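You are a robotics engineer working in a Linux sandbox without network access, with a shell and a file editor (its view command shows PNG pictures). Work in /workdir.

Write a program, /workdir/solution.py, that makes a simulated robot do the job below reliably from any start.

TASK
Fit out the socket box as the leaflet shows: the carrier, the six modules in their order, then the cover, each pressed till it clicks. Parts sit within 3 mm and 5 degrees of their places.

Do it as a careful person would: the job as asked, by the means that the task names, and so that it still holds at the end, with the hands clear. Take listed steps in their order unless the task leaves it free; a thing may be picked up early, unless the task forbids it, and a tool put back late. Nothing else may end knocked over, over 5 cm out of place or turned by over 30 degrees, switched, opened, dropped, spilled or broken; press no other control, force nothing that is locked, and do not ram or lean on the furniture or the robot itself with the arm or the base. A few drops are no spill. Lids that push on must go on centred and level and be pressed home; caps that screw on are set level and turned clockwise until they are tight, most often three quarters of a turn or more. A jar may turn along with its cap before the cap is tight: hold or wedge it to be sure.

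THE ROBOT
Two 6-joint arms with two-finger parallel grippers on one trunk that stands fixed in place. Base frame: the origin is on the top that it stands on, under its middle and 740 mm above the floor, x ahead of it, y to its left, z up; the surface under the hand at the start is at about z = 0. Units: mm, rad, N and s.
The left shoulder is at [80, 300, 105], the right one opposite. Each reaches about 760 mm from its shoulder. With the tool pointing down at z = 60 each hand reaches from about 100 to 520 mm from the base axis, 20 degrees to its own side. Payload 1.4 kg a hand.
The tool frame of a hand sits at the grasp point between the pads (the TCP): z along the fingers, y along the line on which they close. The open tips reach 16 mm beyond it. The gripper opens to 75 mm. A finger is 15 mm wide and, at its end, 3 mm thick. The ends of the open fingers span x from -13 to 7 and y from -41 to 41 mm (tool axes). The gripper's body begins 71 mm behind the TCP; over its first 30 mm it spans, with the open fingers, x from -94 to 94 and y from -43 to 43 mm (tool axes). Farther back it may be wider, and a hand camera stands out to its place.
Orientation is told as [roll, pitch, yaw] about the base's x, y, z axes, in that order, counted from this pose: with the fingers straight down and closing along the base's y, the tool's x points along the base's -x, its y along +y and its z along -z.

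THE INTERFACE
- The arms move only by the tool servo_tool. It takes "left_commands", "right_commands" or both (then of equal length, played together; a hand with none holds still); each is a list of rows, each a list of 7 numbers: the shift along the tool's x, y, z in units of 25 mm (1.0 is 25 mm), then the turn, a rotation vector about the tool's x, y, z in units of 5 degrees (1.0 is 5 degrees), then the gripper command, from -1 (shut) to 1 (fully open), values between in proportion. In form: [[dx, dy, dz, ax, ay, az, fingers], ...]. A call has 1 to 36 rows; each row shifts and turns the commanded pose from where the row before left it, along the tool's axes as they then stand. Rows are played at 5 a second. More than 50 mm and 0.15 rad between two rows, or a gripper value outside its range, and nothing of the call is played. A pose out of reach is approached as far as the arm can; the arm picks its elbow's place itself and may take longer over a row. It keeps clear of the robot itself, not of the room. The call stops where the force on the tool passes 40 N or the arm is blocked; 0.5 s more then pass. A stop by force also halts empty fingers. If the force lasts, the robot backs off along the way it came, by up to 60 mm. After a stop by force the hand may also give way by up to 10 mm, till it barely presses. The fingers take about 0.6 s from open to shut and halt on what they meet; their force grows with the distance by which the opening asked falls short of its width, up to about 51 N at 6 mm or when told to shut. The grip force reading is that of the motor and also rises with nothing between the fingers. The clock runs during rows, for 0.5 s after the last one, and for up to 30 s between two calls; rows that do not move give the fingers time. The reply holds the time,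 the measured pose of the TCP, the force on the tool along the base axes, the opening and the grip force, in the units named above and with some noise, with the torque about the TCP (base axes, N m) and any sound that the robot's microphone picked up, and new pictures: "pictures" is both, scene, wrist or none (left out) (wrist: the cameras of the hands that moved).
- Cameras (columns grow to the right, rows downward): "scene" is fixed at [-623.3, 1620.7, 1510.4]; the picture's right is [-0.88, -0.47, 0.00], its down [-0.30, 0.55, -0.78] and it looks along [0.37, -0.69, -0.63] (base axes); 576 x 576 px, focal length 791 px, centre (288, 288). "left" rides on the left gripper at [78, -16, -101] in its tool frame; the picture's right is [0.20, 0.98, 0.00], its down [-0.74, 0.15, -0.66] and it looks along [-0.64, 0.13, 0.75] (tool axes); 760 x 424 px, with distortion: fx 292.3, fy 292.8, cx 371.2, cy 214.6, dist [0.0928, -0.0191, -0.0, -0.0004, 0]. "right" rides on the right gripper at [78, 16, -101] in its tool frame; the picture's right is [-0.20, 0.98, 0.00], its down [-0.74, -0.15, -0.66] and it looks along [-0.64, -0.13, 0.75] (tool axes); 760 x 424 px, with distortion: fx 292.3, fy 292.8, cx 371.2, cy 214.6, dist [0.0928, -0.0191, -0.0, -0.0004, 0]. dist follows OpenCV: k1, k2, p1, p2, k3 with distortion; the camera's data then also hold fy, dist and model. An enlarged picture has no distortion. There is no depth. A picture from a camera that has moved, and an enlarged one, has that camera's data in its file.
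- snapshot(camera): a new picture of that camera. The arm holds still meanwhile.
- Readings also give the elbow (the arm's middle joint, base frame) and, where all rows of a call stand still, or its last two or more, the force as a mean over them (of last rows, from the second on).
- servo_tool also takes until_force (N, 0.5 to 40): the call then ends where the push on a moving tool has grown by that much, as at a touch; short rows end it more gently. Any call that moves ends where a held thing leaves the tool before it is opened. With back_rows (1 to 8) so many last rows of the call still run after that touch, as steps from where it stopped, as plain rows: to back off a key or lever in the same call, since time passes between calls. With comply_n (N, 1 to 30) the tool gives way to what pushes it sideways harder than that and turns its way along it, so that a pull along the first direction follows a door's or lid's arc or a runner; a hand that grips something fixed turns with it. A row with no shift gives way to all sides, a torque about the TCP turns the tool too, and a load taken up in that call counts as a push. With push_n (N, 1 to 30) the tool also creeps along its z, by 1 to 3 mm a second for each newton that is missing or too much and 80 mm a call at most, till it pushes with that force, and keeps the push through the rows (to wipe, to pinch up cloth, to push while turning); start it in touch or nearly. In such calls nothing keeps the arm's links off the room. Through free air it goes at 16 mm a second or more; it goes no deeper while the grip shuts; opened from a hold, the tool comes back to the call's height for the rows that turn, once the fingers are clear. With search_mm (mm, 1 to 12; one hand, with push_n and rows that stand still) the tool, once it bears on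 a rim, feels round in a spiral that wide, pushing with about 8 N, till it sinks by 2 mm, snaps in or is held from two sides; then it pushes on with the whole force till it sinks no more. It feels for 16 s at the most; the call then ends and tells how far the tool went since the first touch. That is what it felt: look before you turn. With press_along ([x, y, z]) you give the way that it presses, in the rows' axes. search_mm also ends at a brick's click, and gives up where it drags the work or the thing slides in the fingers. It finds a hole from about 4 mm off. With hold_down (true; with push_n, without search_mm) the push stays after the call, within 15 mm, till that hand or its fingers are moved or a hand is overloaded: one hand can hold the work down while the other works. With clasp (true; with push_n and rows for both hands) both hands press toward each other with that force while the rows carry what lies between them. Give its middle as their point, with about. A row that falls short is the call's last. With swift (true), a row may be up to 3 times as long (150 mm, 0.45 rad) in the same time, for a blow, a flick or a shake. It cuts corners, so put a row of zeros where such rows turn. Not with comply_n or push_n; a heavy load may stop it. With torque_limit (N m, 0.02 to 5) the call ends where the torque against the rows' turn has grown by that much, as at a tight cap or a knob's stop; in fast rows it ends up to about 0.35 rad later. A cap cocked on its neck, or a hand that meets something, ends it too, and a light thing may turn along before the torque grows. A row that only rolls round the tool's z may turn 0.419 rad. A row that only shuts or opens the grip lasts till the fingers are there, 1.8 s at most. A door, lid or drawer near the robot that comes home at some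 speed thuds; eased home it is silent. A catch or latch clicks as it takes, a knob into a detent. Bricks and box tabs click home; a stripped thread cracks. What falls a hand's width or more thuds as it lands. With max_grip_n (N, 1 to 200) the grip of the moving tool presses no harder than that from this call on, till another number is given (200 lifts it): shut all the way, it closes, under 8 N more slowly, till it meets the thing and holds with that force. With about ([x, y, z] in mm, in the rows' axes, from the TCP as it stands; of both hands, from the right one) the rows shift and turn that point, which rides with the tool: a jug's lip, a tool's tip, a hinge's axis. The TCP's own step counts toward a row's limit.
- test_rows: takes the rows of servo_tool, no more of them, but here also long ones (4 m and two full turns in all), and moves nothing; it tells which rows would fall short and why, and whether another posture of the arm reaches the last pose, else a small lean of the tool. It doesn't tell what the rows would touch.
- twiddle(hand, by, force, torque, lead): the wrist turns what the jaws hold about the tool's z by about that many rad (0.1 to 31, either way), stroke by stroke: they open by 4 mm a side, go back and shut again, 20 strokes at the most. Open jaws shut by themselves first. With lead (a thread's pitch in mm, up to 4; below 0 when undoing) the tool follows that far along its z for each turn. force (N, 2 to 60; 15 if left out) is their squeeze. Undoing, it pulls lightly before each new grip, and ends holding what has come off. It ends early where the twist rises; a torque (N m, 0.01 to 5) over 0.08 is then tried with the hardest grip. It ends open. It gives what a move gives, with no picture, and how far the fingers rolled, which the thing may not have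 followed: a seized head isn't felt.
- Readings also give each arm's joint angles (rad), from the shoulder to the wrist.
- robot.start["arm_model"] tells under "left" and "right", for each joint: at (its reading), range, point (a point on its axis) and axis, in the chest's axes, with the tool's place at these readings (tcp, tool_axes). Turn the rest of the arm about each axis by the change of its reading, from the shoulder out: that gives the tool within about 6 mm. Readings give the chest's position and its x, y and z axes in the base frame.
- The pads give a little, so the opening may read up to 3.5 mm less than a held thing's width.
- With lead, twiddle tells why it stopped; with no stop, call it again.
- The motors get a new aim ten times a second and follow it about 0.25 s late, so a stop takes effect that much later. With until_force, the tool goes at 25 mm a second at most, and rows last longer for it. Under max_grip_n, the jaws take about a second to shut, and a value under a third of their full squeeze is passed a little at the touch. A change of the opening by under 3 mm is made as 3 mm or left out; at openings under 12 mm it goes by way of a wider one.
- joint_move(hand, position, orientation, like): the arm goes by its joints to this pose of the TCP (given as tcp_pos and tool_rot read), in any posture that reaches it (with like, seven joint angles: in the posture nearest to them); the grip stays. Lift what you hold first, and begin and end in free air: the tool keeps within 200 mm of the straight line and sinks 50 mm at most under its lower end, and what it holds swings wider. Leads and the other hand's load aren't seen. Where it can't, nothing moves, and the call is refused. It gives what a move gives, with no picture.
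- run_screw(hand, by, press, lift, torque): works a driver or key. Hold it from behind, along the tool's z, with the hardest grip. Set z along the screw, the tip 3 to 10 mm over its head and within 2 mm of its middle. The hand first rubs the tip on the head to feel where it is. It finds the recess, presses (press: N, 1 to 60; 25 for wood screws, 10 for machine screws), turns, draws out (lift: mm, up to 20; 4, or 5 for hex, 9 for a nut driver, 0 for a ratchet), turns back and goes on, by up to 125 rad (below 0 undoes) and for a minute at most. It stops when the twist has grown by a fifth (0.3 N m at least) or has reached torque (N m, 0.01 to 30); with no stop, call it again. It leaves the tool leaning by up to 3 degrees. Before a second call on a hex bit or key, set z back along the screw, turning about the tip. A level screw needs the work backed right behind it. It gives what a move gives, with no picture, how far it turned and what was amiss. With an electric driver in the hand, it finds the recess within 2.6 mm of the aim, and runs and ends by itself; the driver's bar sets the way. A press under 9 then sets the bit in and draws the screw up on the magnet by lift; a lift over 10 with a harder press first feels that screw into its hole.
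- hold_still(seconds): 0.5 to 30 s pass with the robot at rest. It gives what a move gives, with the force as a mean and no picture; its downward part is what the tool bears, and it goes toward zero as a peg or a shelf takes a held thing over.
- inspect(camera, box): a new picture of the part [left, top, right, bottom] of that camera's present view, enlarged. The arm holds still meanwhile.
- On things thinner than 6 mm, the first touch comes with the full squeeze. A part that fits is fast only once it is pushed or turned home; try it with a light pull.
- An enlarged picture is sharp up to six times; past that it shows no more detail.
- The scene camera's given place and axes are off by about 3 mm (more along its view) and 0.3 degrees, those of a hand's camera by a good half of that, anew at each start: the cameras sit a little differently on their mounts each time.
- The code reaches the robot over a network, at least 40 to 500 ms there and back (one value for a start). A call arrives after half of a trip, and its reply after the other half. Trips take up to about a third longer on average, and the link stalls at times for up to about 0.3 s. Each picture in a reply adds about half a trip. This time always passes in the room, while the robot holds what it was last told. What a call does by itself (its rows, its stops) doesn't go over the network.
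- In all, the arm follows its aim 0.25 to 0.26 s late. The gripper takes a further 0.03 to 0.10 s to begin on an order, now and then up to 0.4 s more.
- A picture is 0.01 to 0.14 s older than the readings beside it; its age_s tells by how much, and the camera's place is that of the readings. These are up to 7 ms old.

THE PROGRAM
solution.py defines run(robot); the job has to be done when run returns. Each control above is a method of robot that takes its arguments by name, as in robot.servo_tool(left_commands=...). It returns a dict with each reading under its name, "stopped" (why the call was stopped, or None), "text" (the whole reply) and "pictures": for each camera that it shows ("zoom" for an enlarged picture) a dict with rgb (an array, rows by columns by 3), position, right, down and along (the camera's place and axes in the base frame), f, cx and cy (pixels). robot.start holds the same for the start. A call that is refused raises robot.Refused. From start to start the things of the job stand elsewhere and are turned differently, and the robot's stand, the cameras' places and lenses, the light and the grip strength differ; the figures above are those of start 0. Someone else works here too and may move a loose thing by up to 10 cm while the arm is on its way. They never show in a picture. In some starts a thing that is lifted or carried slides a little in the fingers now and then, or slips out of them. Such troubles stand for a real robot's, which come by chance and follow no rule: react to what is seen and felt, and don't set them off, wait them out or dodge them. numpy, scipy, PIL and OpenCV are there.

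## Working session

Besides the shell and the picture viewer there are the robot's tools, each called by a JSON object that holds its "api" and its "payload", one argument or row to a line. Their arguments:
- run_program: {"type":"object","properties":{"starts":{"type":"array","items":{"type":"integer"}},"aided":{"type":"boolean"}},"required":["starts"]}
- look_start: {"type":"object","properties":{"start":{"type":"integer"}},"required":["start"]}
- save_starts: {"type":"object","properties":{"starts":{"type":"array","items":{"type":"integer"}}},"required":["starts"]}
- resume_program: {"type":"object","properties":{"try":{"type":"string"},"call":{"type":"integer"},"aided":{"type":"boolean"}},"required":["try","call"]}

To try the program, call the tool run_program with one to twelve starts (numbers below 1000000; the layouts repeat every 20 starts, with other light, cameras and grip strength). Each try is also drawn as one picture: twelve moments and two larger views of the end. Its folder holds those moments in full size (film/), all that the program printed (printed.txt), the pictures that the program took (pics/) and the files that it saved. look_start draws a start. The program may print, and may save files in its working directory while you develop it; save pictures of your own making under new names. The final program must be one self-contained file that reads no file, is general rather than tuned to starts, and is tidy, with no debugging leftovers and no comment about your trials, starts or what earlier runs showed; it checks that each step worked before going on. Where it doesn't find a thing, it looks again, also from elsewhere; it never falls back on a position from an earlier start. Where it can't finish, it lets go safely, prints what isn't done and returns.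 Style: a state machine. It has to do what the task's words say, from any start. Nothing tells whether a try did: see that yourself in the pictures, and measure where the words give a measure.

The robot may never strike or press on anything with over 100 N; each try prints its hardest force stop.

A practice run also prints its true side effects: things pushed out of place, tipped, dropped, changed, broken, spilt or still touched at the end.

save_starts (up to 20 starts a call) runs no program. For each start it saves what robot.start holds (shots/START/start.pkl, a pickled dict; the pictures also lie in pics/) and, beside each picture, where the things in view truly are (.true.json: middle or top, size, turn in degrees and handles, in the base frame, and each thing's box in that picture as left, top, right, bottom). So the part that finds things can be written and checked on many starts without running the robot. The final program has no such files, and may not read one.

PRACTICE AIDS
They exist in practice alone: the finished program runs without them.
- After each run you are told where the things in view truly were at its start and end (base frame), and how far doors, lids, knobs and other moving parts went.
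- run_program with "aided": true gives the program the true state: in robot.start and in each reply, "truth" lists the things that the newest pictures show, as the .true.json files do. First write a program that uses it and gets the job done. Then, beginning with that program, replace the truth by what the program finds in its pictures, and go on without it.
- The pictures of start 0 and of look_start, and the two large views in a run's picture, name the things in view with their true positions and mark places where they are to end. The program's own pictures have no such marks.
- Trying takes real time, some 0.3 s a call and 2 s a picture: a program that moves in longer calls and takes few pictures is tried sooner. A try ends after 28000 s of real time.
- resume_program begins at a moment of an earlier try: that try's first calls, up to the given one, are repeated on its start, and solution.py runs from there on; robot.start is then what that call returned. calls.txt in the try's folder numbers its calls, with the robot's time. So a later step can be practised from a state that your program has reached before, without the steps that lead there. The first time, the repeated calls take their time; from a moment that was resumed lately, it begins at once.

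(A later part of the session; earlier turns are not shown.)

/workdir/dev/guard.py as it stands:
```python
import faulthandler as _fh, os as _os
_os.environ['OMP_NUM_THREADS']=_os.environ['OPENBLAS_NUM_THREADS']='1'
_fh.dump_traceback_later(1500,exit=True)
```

{"api": "run_program", "payload": {
  "starts": [1,2],
  "aided": true
}}

```text
start 1: the program ran to its end; ended at 388 s after 155 calls; force stops 0; side effects: none; picture: runs/015_start1/film.png
truly, at the start (base frame, mm): socket box middle [315.0, 24.0, 29.0], turned -130.0 degrees; carrier frame middle [238.0, 281.0, 16.0], turned 144.0 degrees; white power socket middle [400.0, -332.0, 28.0], turned 165.0 degrees; black rocker module middle [229.0, -170.0, 20.0], turned 163.0 degrees; yellow charger module middle [293.0, -194.0, 20.0], turned 120.0 degrees; green pilot light middle [380.0, -195.0, 29.0], turned -90.0 degrees; blue dimmer module middle [336.0, -291.0, 20.0], turned 12.0 degrees; red power socket middle [254.0, -275.0, 28.0], turned 135.0 degrees; cover frame middle [439.0, 385.0, 19.0], turned 54.0 degrees; socket cover board middle [333.0, 322.0, 5.0], turned -93.0 degrees; socket module board middle [330.0, -270.0, 5.0], turned -90.0 degrees; socket strip leaflet middle [574.0, 39.0, 133.0], turned -88.0 degrees
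truly, at the end (base frame, mm): socket box middle [233.0, 37.0, 29.0], turned -129.0 degrees; carrier frame middle [251.0, 201.0, 22.0], turned 177.0 degrees; white power socket middle [400.0, -332.0, 28.0], turned 165.0 degrees; green pilot light middle [380.0, -195.0, 29.0], turned -90.0 degrees; blue dimmer module middle [336.0, -291.0, 20.0], turned 12.0 degrees; cover frame middle [439.0, 385.0, 19.0], turned 54.0 degrees; socket cover board middle [333.0, 322.0, 5.0], turned -93.0 degrees; socket module board middle [330.0, -270.0, 5.0], turned -90.0 degrees; socket strip leaflet middle [574.0, 39.0, 133.0], turned -88.0 degrees
[0 0] == survey
[87 15] study cover 0.78  [1.  0.1 0.3] tilt 1/0 yaw -1
[91 18] study carrier 0.74  [-1.8  1.1  1.5] tilt 2/0 yaw -0
[97 20] study yellow 0.56  [-2.  -0.3  1.3] tilt 84/85 yaw -4
[101 21] study green 0.56  [-1.  -0.3 -1.7] tilt 1/0 yaw -0
[105 23] study blue 0.49  [ 2.4 -2.   0.8] tilt 85/85 yaw -5
[109 25] study blue 0.14  [-5.9  3.4 31. ] tilt 95/85 yaw -64
[115 25] study blue 0.11  [-32.7 959.2  84.4] tilt 7/85 yaw 81
[119 26] study blue 0.16  [-120.7 1018.7   58.7] tilt 53/85 yaw 76
[126 28] study red 0.51  [-1.1 -0.1 -0.5] tilt 1/0 yaw -0
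[130 30] study white 0.63  [-1.2 -0.6  1. ] tilt 0/0 yaw 0
[134 32] study black 0.62  [0.3 0.5 0.3] tilt 104/106 yaw -4
[134 38] box [ 82.2 -13.1   0.3] yaw -1.1
[134 38] leaflet [ 3.5 -0.2  0. ] yaw -0.0
[134 38] coverboard [-0.9  2.4 -0.5] yaw 179.2
[134 38] moduleboard [-1.7 -0.8 -0.5] yaw 179.8
[134 38] missing ['blue dimmer']
[134 38] left [ 0.2 -0.3  0.1 -0.1 -1.3  3.2] [ 0.8 -0.7 -0.5  0.  -0.1  0. ] [ 1.2  1.8 -2.9  0.4 -0.4  0. ]
[134 38] right [ 0.   0.  -0.   0.6 -1.1  1.2] [-1.7 -0.1 -0.8  0.1 -0.1  0. ] [ 3.   0.8  0.1 -0.2 -0.2  0. ]
[134 38] == choose
[134 38] CHOICE carrier left cost 0.7 lean 0 tool tilt 2 seat 0.4584673884772672
[134 38] == pick
[139 38] watch carrier 0.70 [-0.   0.1  1.4  0.6 -0.3 -0.2] [-1.9  1.   2.8] tilt 2/0 yaw -0
[142 38] watch carrier 0.69 [-0.4 -0.1 -0.6 -0.2  0.1  0. ] [-1.5  0.8  2.2] tilt 2/0 yaw -0
[151 38] down [ 0.3  0.3 -0.1]
[152 38] grip 50.8 52.0
[154 38] hold carrier 0.70 [ 0.8  1.3 -1.1 -1.8  0.4  0.1] inhand [ 1.4 -0.9 17.7] [  0.1 -57.3  -1.7]
[154 38] == carry
[154 38] == insert
[155 38] TEXT stopped in row 7 (left hand): the held thing left the tool; the commanded pose is now the measured one stopped in row 7 (left hand): the held thing left the tool; the commanded pose is now the measured one
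[155 38] INTERRUPTED stopped in row 7 (left hand): the held thing left the tool; the commanded pose is now the measured one

start 2: the program ran to its end; ended at 459 s after 212 calls; force stops 0; side effects: ss white is still touched; picture: runs/015_start2/film.png
truly, at the start (base frame, mm): socket box middle [279.0, 11.0, 29.0], turned 176.0 degrees; carrier frame middle [225.0, 257.0, 16.0], turned 7.0 degrees; white power socket middle [387.0, -310.0, 28.0], turned 7.0 degrees; black rocker module middle [222.0, -180.0, 18.0], turned 165.0 degrees; yellow charger module middle [243.0, -358.0, 20.0], turned 164.0 degrees; green pilot light middle [316.0, -182.0, 20.0], turned -116.0 degrees; blue dimmer module middle [442.0, -196.0, 17.0], turned 0.0 degrees; red power socket middle [259.0, -279.0, 28.0], turned 61.0 degrees; cover frame middle [406.0, 422.0, 19.0], turned 54.0 degrees; socket module board middle [330.0, -270.0, 5.0], turned -90.0 degrees; socket cover board middle [325.0, 340.0, 5.0], turned -89.0 degrees; socket strip leaflet middle [570.0, 20.0, 133.0], turned -90.0 degrees
truly, at the end (base frame, mm): socket box middle [280.0, 11.0, 29.0], turned 176.0 degrees; carrier frame middle [280.0, 11.0, 60.0], turned 176.0 degrees; white power socket middle [395.0, -324.0, 28.0], turned 7.0 degrees; black rocker module middle [222.0, -180.0, 18.0], turned 165.0 degrees; yellow charger module middle [243.0, -359.0, 20.0], turned 164.0 degrees; green pilot light middle [316.0, -182.0, 20.0], turned -116.0 degrees; blue dimmer module middle [442.0, -197.0, 17.0], turned 0.0 degrees; red power socket middle [259.0, -279.0, 28.0], turned 61.0 degrees; cover frame middle [406.0, 422.0, 19.0], turned 54.0 degrees; socket module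 board middle [330.0, -270.0, 5.0], turned -90.0 degrees; socket cover board middle [325.0, 340.0, 5.0], turned -89.0 degrees; socket strip leaflet middle [570.0, 20.0, 133.0], turned -90.0 degrees
t 10 seat 2.179019865648155
[120 36] == pick
[125 36] watch carrier 0.70 [-1.8  0.4  1.5 -1.2  0.8  0. ] [-1.6  2.   2.3] tilt 1/0 yaw -0
[128 36] watch carrier 0.67 [0.  0.5 1.  0.1 0.2 0.3] [-1.7  2.6  3.2] tilt 2/0 yaw -0
[130 36] down [0.8 0.3 1. ]
[131 36] grip 51.0 52.0
[133 36] hold carrier 0.70 [ 0.1  0.3 -0.5 -0.8 -0.3  0.3] inhand [48.2  0.3 25.5] [ 0.4 57.3  0.9]
[133 36] == carry
[133 36] == insert
[136 36] box carrier 0.71 [-6.4  1.7  0.1  0.   1.1 -0. ] 
[137 36] hold carrier 0.70 [-0.  -0.3  0.3  0.7  0.2  0.1] inhand [48.2 -0.  25.2] [ 0.5 57.3  0.1]
[139 36] over True [-0.5  1.  25.3 -0.2 -0.2 -0.1] F [-2.1, 0.9, -3.4] w 51.0
[140 36] box carrier 0.72 [ 3.8 -0.6  0.8 -0.3 -1.8  0.3] 
[141 37] hold carrier 0.70 [ 0.   0.1 -0.3  0.  -0.1 -0.1] inhand [48.2  0.1 25.4] [ 0.4 57.3  0.1]
[147 37] over True [ 0.5 -0.3  9.3 -0.2 -0.1 -0.1] F [1.5, -6.4, 0.4] w 51.0
[148 37] box carrier 0.72 [-7.2 -0.1  0.3  0.2  2.8  0. ] 
[149 37] hold carrier 0.67 [ 0.3 -0.   0.  -0.1  0.2  0. ] inhand [47.9  0.  25.4] [ 0.4 57.3  0.2]
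[162 37] over False [ 7.1  0.4  5.7  0.3 -1.9 -0.2] F [-1.5, 3.8, -0.9] w 51.0
[163 37] lowered False [ 6.8  0.3  1.6  0.2 -1.7 -0.1] F [-2.7, 0.1, 8.3] w 51.0
[163 37] == press
[164 37] pushed 6 False [ 7.8 -0.3  0.6 -0.2 -1.6 -0.3] F [-1.8, -0.1, 13.8] w 51.0
[165 37] pushed 12 False [ 8.  -1.5 -0.4 -0.6 -1.6 -0.2] F [-2.3, -0.6, 20.7] w 51.0
[166 37] pushed 18 False [ 9.3 -4.  -5.6 -1.2 -1.9 -0.2] F [-2.1, 0.1, 25.1] w 51.0
[167 37] pushed 24 False [ 9.3 -5.  -6.5 -1.6 -1.9 -0.2] F [-2.5, 2.1, 29.3] w 51.0
[168 37] pushed 30 False [ 9.5 -5.9 -7.5 -1.8 -1.9 -0.2] F [-1.5, 0.8, 35.6] w 51.0
[171 37] == verify
[172 37] box carrier 0.61 [ 4.  -0.1 -1.1  0.4 -0.8 -0.1] 
[173 37] watch carrier 0.75 [ 5.4  0.3  2.5  3.3 -0.8  0.1] [0.4 0.8 2. ] tilt 4/0 yaw 0
[173 37] verify [ 5.5  0.7  2.5  3.3 -0.8  0.1]
[174 37] == choose
[174 37] CHOICE white socket right cost 1.1 lean 20 tool tilt 20 seat 0.34979707192040754
[174 37] == pick
[180 38] watch white 0.57 [   0.4   -3.4    0.2   -0.5   -0.  -179.8] [-2.   2.   0.9] tilt 1/0 yaw -0
[180 38] == choose
[180 38] CHOICE white socket right cost 4.0 lean 10 tool tilt 9 seat 2.0872805721274803
[180 38] == pick
[182 38] watch white 0.56 [-1.5 -0.1  1.5 -0.5  0.7 -0. ] [-3.5  1.7  2.4] tilt 1/0 yaw -0
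[185 38] watch white 0.61 [  0.6  -1.1  -0.6  -0.    0.2 179.8] [-2.8  0.6  1.9] tilt 1/0 yaw -0
[212 38] down [15.1 20.6 -8.1]
[212 38] INTERRUPTED the fingers did not get round the white socket
```

```bash
cd /workdir && ls && ls src dev && wc -l src/*.py && cat build.sh && cat src/p0*.py src/p1*.py
```

```text
__pycache__
build.sh
dev
mont.py
pics
runs
shots
solution.py
src
start0
tools_view.py
dev:
bund.py
c1.py
c2.py
dump.py
e1.py
e2.py
e3.py
e4.py
e5.py
guard.py
hooks.py
kin.py
lib.py
vis0.py
x1.py
x2.py
x3.py
xm.py

src:
p0_geom.py
p1_shapes.py
p2_vision.py
p3_kin.py
p4_find.py
p5_arm.py
p6_room.py
p7_plan.py
p8_job.py
   96 src/p0_geom.py
  218 src/p1_shapes.py
  243 src/p2_vision.py
  202 src/p3_kin.py
  261 src/p4_find.py
  192 src/p5_arm.py
  103 src/p6_room.py
  134 src/p7_plan.py
  364 src/p8_job.py
 1813 total
#!/bin/bash
cd /workdir; (cat dev/guard.py src/p*.py; for f in "$@"; do cat dev/$f; done) > solution.py; python3 -m py_compile solution.py
"""Fits out the socket box: the carrier, the six modules in the leaflet's order, the cover.

Things are found by fitting edge models to the pictures. The box serves as the target on
which both arms are calibrated. A planner picks grasps, and where needed stands a part up
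or passes it to the other arm by way of the table. Each part is steered over its place by
the hand camera and pressed till it clicks. Units are mm and rad; poses are 4 x 4 matrices.
"""
from itertools import islice, product

import cv2
import numpy as np
from scipy.spatial import ConvexHull
from scipy.spatial.transform import Rotation

# ---------------------------------------------------------------- geometry

EX, EY, EZ = np.eye(3)
DEG = np.pi / 180
DOWN = np.diag([-1.0, 1.0, -1.0])
CORNERS = np.array(list(product((-1.0, 1.0), repeat=3)))
HALF_TURN = np.diag([-1.0, -1.0, 1.0, 1.0])


def turn(vector):
    return cv2.Rodrigues(np.asarray(vector, float))[0]


def turn_of(matrix):
    return Rotation.from_matrix(matrix[..., :3, :3]).as_rotvec()


def turns(axis, angles):
    """A stack of rotation matrices about the axis with that index."""
    i, j = (axis + 1) % 3, (axis + 2) % 3
    out = np.zeros(np.shape(angles) + (3, 3))
    out[..., axis, axis] = 1
    out[..., i, i] = out[..., j, j] = np.cos(angles)
    out[..., j, i] = np.sin(angles)
    out[..., i, j] = -out[..., j, i]
    return out


def pose(rotation=np.eye(3), position=(0, 0, 0)):
    lead = np.broadcast_shapes(np.shape(rotation)[:-2], np.shape(position)[:-1])
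    out = np.zeros(lead + (4, 4))
    out[..., :3, :3], out[..., :3, 3], out[..., 3, 3] = rotation, position, 1
    return out


def shift(x=0.0, y=0.0, z=0.0):
    return pose(position=(x, y, z))


def flat_pose(x, y, z, yaw):
    return pose(turns(2, yaw), (x, y, z))


def inverse(T):
    back = np.swapaxes(T[..., :3, :3], -1, -2)
    return pose(back, -(back @ T[..., :3, 3:])[..., 0])


def carry(T, points):
    """The points moved by a pose, or by each of a stack of poses."""
    offset = T[..., :3, 3] if np.ndim(points) == 1 else T[..., None, :3, 3]
    return points @ np.swapaxes(T[..., :3, :3], -1, -2) + offset


def nudged(T, step, centre=np.zeros(3)):
    """T shifted and turned by a step in its own axes, about a point of its own."""
    rotation = turn(step[3:])
    return T @ pose(rotation, step[:3] + centre - rotation @ centre)


def step_between(A, B, centre=np.zeros(3)):
    """The step that nudges A to B."""
    D = inverse(A) @ B
    return np.concatenate([carry(D, centre) - centre, turn_of(D)], -1)


def length(vectors):
    return np.linalg.norm(vectors, axis=-1)


def unit(vectors):
    return vectors / np.maximum(length(vectors), 1e-9)[..., None]


def yaw_of(T):
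    return np.arctan2(T[1, 0], T[0, 0])


def tilt_of(T):
    return np.arccos(np.clip(T[2, 2], -1, 1))


# ---------------------------------------------------------------- shapes of the things

class Shape:
    """Edges to fit, blocks that hide them or can be hit, and spots of a known paint."""

    def __init__(self):
        self.lines, self.blocks, self.spots = [], [], []

    def line(self, a, b):
        self.lines.append((np.array(a, float), np.array(b, float)))

    def loop(self, points):
        for a, b in zip(points, np.roll(points, 1, axis=0)):
            self.line(a, b)

    def rect(self, a, b, z, x=0.0, y=0.0):
        self.loop([(x + i * a, y + j * b, z) for i, j in ((1, 1), (-1, 1), (-1, -1), (1, -1))])

    def circle(self, radius, z, x=0.0, y=0.0, sides=24):
        angles = np.arange(sides) * 2 * np.pi / sides
        radius /= np.cos(np.pi / sides)
        self.loop([(x + radius * np.cos(t), y + radius * np.sin(t), z) for t in angles])

    def posts(self, a, b, low, high, inset=0.0):
        for i, j in product((1, -1), repeat=2):
            self.line((i * (a - inset), j * (b - inset), low), (i * a, j * b, high))

    def block(self, a, b, low, high, x=0.0, y=0.0):
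        self.blocks.append((x, y, (low + high) / 2, a, b, (high - low) / 2))

    def ring(self, a, b, inner_a, inner_b, low, high):
        for side in (1, -1):
            self.block(a, (b - inner_b) / 2, low, high, y=side * (b + inner_b) / 2)
            self.block((a - inner_a) / 2, b, low, high, x=side * (a + inner_a) / 2)

    def paint(self, colour, xs, ys, zs):
        self.spots += [(colour, point) for point in product(xs, ys, zs)]

    def add(self, other, offset):
        self.lines += [(a + offset, b + offset) for a, b in other.lines]
        self.blocks += [(*(block[:3] + offset), *block[3:]) for block in other.solid]

    def finish(self, spacing):
        counts = [max(1, int(length(b - a) / spacing)) for a, b in self.lines]
        self.points = np.array([a + (b - a) * (k + 0.5) / n
                                for (a, b), n in zip(self.lines, counts) for k in range(n)])
        self.tangents = np.repeat([unit(b - a) for a, b in self.lines], counts, axis=0)
        self.solid = np.array(self.blocks)
        low = (self.solid[:, :3] - self.solid[:, 3:]).min(0)
        high = (self.solid[:, :3] + self.solid[:, 3:]).max(0)
        self.centre, self.half = (low + high) / 2, (high - low) / 2
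        self.radius = length(self.half)
        self.corners = self.centre + CORNERS * self.half
        self.spot_paints = np.array([PAINTS.index(c) for c, _ in self.spots], int)
        self.spot_points = np.array([p for _, p in self.spots], float).reshape(-1, 3)
        return self

    def hulls(self, placed):
        return [carry(placed, block[:3] + CORNERS * block[3:]) for block in self.solid]

    def hides(self, points, eye):
        """Which of the points lie behind a block, seen from the eye."""
        rays = unit(eye - points)
        rays = np.where(np.abs(rays) < 1e-9, 1e-9, rays)[:, None]
        middle = (self.solid[:, :3] - points[:, None]) / rays
        reach = (self.solid[:, 3:] - 0.02) / np.abs(rays)
        enter, leave = (middle - reach).max(2), (middle + reach).min(2)
        return (leave > np.maximum(enter, 0) + 0.25).any(1)


PAINTS = ['dark', 'white', 'red', 'yellow', 'green', 'blue', 'orange']
RIM, PLATE_TOP, CARRIER_TOP, COVER_TOP, BOARD_TOP = 58.0, 21.5, 14.0, 19.0, 9.0
CAP_FOOT, CAP_TOP, CAP_HALF, BOWL_FLOOR = 26.0, 38.0, 22.5, 26.0
SHEET = pose(turns(0, 60 * DEG), (0, -96, 2))


def box_shape():
    s = Shape()
    s.block(139.4, 59.4, 3, PLATE_TOP)
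    s.rect(139.4, 59.4, PLATE_TOP)
    s.rect(139.4, 59.4, 3)
    s.posts(139.4, 59.4, 3, PLATE_TOP)
    s.ring(105, 30, 95.5, 25, PLATE_TOP, RIM)
    s.rect(105, 30, RIM)
    s.rect(95.5, 25, RIM)
    s.rect(105, 30, PLATE_TOP)
    s.posts(105, 30, PLATE_TOP, RIM)
    for y in (2.4, 4.7, -2.4, -4.7):
        s.line((-95.5, y, RIM - 15.75), (95.5, y, RIM - 15.75))
    s.rect(35.4, 8.15, PLATE_TOP, y=-44.75)
    s.paint('orange', (-110, -116, -122), (-3, 3), (44,))
    return s.finish(4)


def carrier_shape(a=98.5, b=26, ai=92, bi=21.5, sa=94, sb=23, zf=6, rib=1.2, zt=CARRIER_TOP):
    s = Shape()
    s.ring(a, b, ai, bi, zf, CARRIER_TOP)
    s.ring(sa, sb, ai, bi, 0, zf)
    for rect in ((a, b, CARRIER_TOP), (a, b, zf), (ai, bi, CARRIER_TOP), (ai, bi, 0), (sa, sb, 0)):
        s.rect(*rect)
    s.posts(a, b, zf, CARRIER_TOP)
    for x in np.arange(-2, 3) * 23.5:
        s.block(rib, bi, zf, zt, x=x)
        for side, z in product((rib, -rib), (zf, zt)):
            s.line((x + side, -bi, z), (x + side, bi, z))
        s.paint('dark', (x,), (-12, 0, 12), (zt,))
    s.paint('dark', np.linspace(-90, 90, 10), (-23.7, 23.7), (CARRIER_TOP,))
    s.paint('dark', (-95, 95), (-12, 0, 12), (CARRIER_TOP,))
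    return s.finish(3)


def cover_shape(a=105, b=30, ai=93.5, bi=23.3, sa=100, sb=27, zf=11):
    s = Shape()
    s.ring(a, b, ai, bi, zf, COVER_TOP)
    s.ring(a, b, sa, sb, 0, zf)
    for rect in ((a, b, COVER_TOP), (a, b, 0), (ai, bi, COVER_TOP), (ai, bi, zf), (sa, sb, 0)):
        s.rect(*rect)
    s.posts(a, b, 0, COVER_TOP)
    s.paint('white', np.linspace(-95, 95, 10), (-26.5, 26.5), (COVER_TOP,))
    s.paint('white', (-99, 99), (-14, 0, 14), (COVER_TOP,))
    return s.finish(3)


def module_shape(colour, half, cx=0.25, cy=0.25, cz=0.25, bx=1.75, by=1.8, zh=3, inset=2, zc=CAP_FOOT, bowl=19, top=CAP_TOP):
    s = Shape()
    a, b, body_a, body_b = half - cx, CAP_HALF - cy, half - bx, CAP_HALF - by
    s.block(a, b, zc, CAP_TOP - cz)
    s.rect(a, b, zc)
    s.rect(a, b, CAP_TOP - cz)
    s.posts(a, b, zc, CAP_TOP - cz)
    s.block(body_a, body_b, zh, zc)
    s.rect(body_a, body_b, zh)
    s.posts(body_a, body_b, zh, zc)
    s.block(body_a - inset, body_b - inset, 0, zh)
    s.rect(body_a - inset, body_b - inset, 0)
    s.posts(body_a, body_b, 0, zh, inset)
    if half == CAP_HALF:
        s.circle(bowl, top)
    across, along = np.array([-0.5, 0.5]) * a, (-14, 0, 14)
    s.paint(colour, (-a, a), along, (30, 34))
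    s.paint(colour, across, (-b, b), (32,))
    s.paint(colour, (-0.8 * a, 0.8 * a), (-18, 18), (CAP_TOP,))
    s.paint('dark', (-body_a, body_a), along, (7, 15))
    s.paint('dark', across, (-body_b, body_b), (11,))
    s.paint('dark', across, (-10, 10), (0,))
    return s.finish(2.5)


def board_shape(a, b):
    s = Shape()
    s.block(a, b, 0, BOARD_TOP)
    s.rect(a, b, BOARD_TOP)
    s.rect(a, b, 0)
    return s.finish(6)


def leaflet_shape():
    """The sheet's outline, its panels and the drawing from above, on the leaning stand."""
    s = Shape()
    s.block(210, 96, -2, -1)
    sheet = Shape()
    sheet.rect(210, 152.5, 0, y=152.5)
    sheet.rect(45.5, 19.7, 0, 151.5, 63)
    for u in (-100.3, 0, 100.3):
        sheet.line((u, 7, 0), (u, 272, 0))
    for t in (140, 272):
        sheet.line((-200, t, 0), (200, t, 0))
    s.lines = [(carry(SHEET, a), carry(SHEET, b)) for a, b in sheet.lines]
    return s.finish(6)


class Part:
    """A part to fit: its shape, its seat in the box, and where it was last seen."""

    def __init__(self, name, shape, paint, seat, mouth, entry):
        """The part enters its place at the mouth's height over the seat, and clears all at the entry's."""
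        self.name, self.shape, self.paint = name, shape, paint
        self.seat, self.mouth, self.entry = seat, mouth, entry
        self.frame = shape.half[0] > 50
        self.socket = not self.frame and shape.half[0] > 20
        self.pose = None
        self.fitted = False

    @property
    def middle(self):
        return carry(self.pose, self.shape.centre)

    def attitudes(self, leaning):
        """The ways a module can lie on a flat top, or also lean on something, in every direction."""
        rests = [(np.eye(3), np.pi / 2 if self.socket else np.pi), (turns(0, np.pi), np.pi)]
        for axis in (1,) if self.socket else (1, 0):
            tilts = (85,) if not leaning else (20, 45, 65, 85, 105) if axis else (20, 85)
            rests += [(turns(axis, tilt * DEG), 2 * np.pi) for tilt in tilts]
        return [turns(2, yaw) @ rest for rest, span in rests for yaw in np.arange(0, span - 0.01, 11.25 * DEG)]

    def block(self, placed):
        """The block that the part takes up at a pose, with any knob on it."""
        knob = 0 if self.frame or self.socket else 3
        return placed @ shift(*self.shape.centre + knob * EZ), self.shape.half + knob * EZ

    def balls(self):
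        """Balls (x, y, z, radius) that roughly fill the part."""
        centre, half = self.shape.centre, self.shape.half
        radius = min(half.min(), 13)
        steps = [np.linspace(radius - h, h - radius, int(np.ceil(h / radius - 0.2))) for h in half]
        return np.array([(*(centre + offset), radius + 1) for offset in product(*steps)])


def parts_in_order():
    """The parts as the leaflet orders them; the box's x runs from the gland to the far end."""
    modules = [('white socket', 'white', -70), ('black rocker', 'dark', -35.25), ('yellow charger', 'yellow', -11.75),
               ('green pilot light', 'green', 11.75), ('blue dimmer', 'blue', 35.25), ('red socket', 'red', 70)]
    return [Part('carrier', carrier_shape(), 'dark', shift(z=RIM - 6), 6, 30),
            *(Part(name, module_shape(paint, 22.5 if 'socket' in name else 11.25), paint, shift(x, 0, 40), 26, 48)
              for name, paint, x in modules),
            Part('cover', cover_shape(), 'white', shift(z=RIM), 9, 36)]
```

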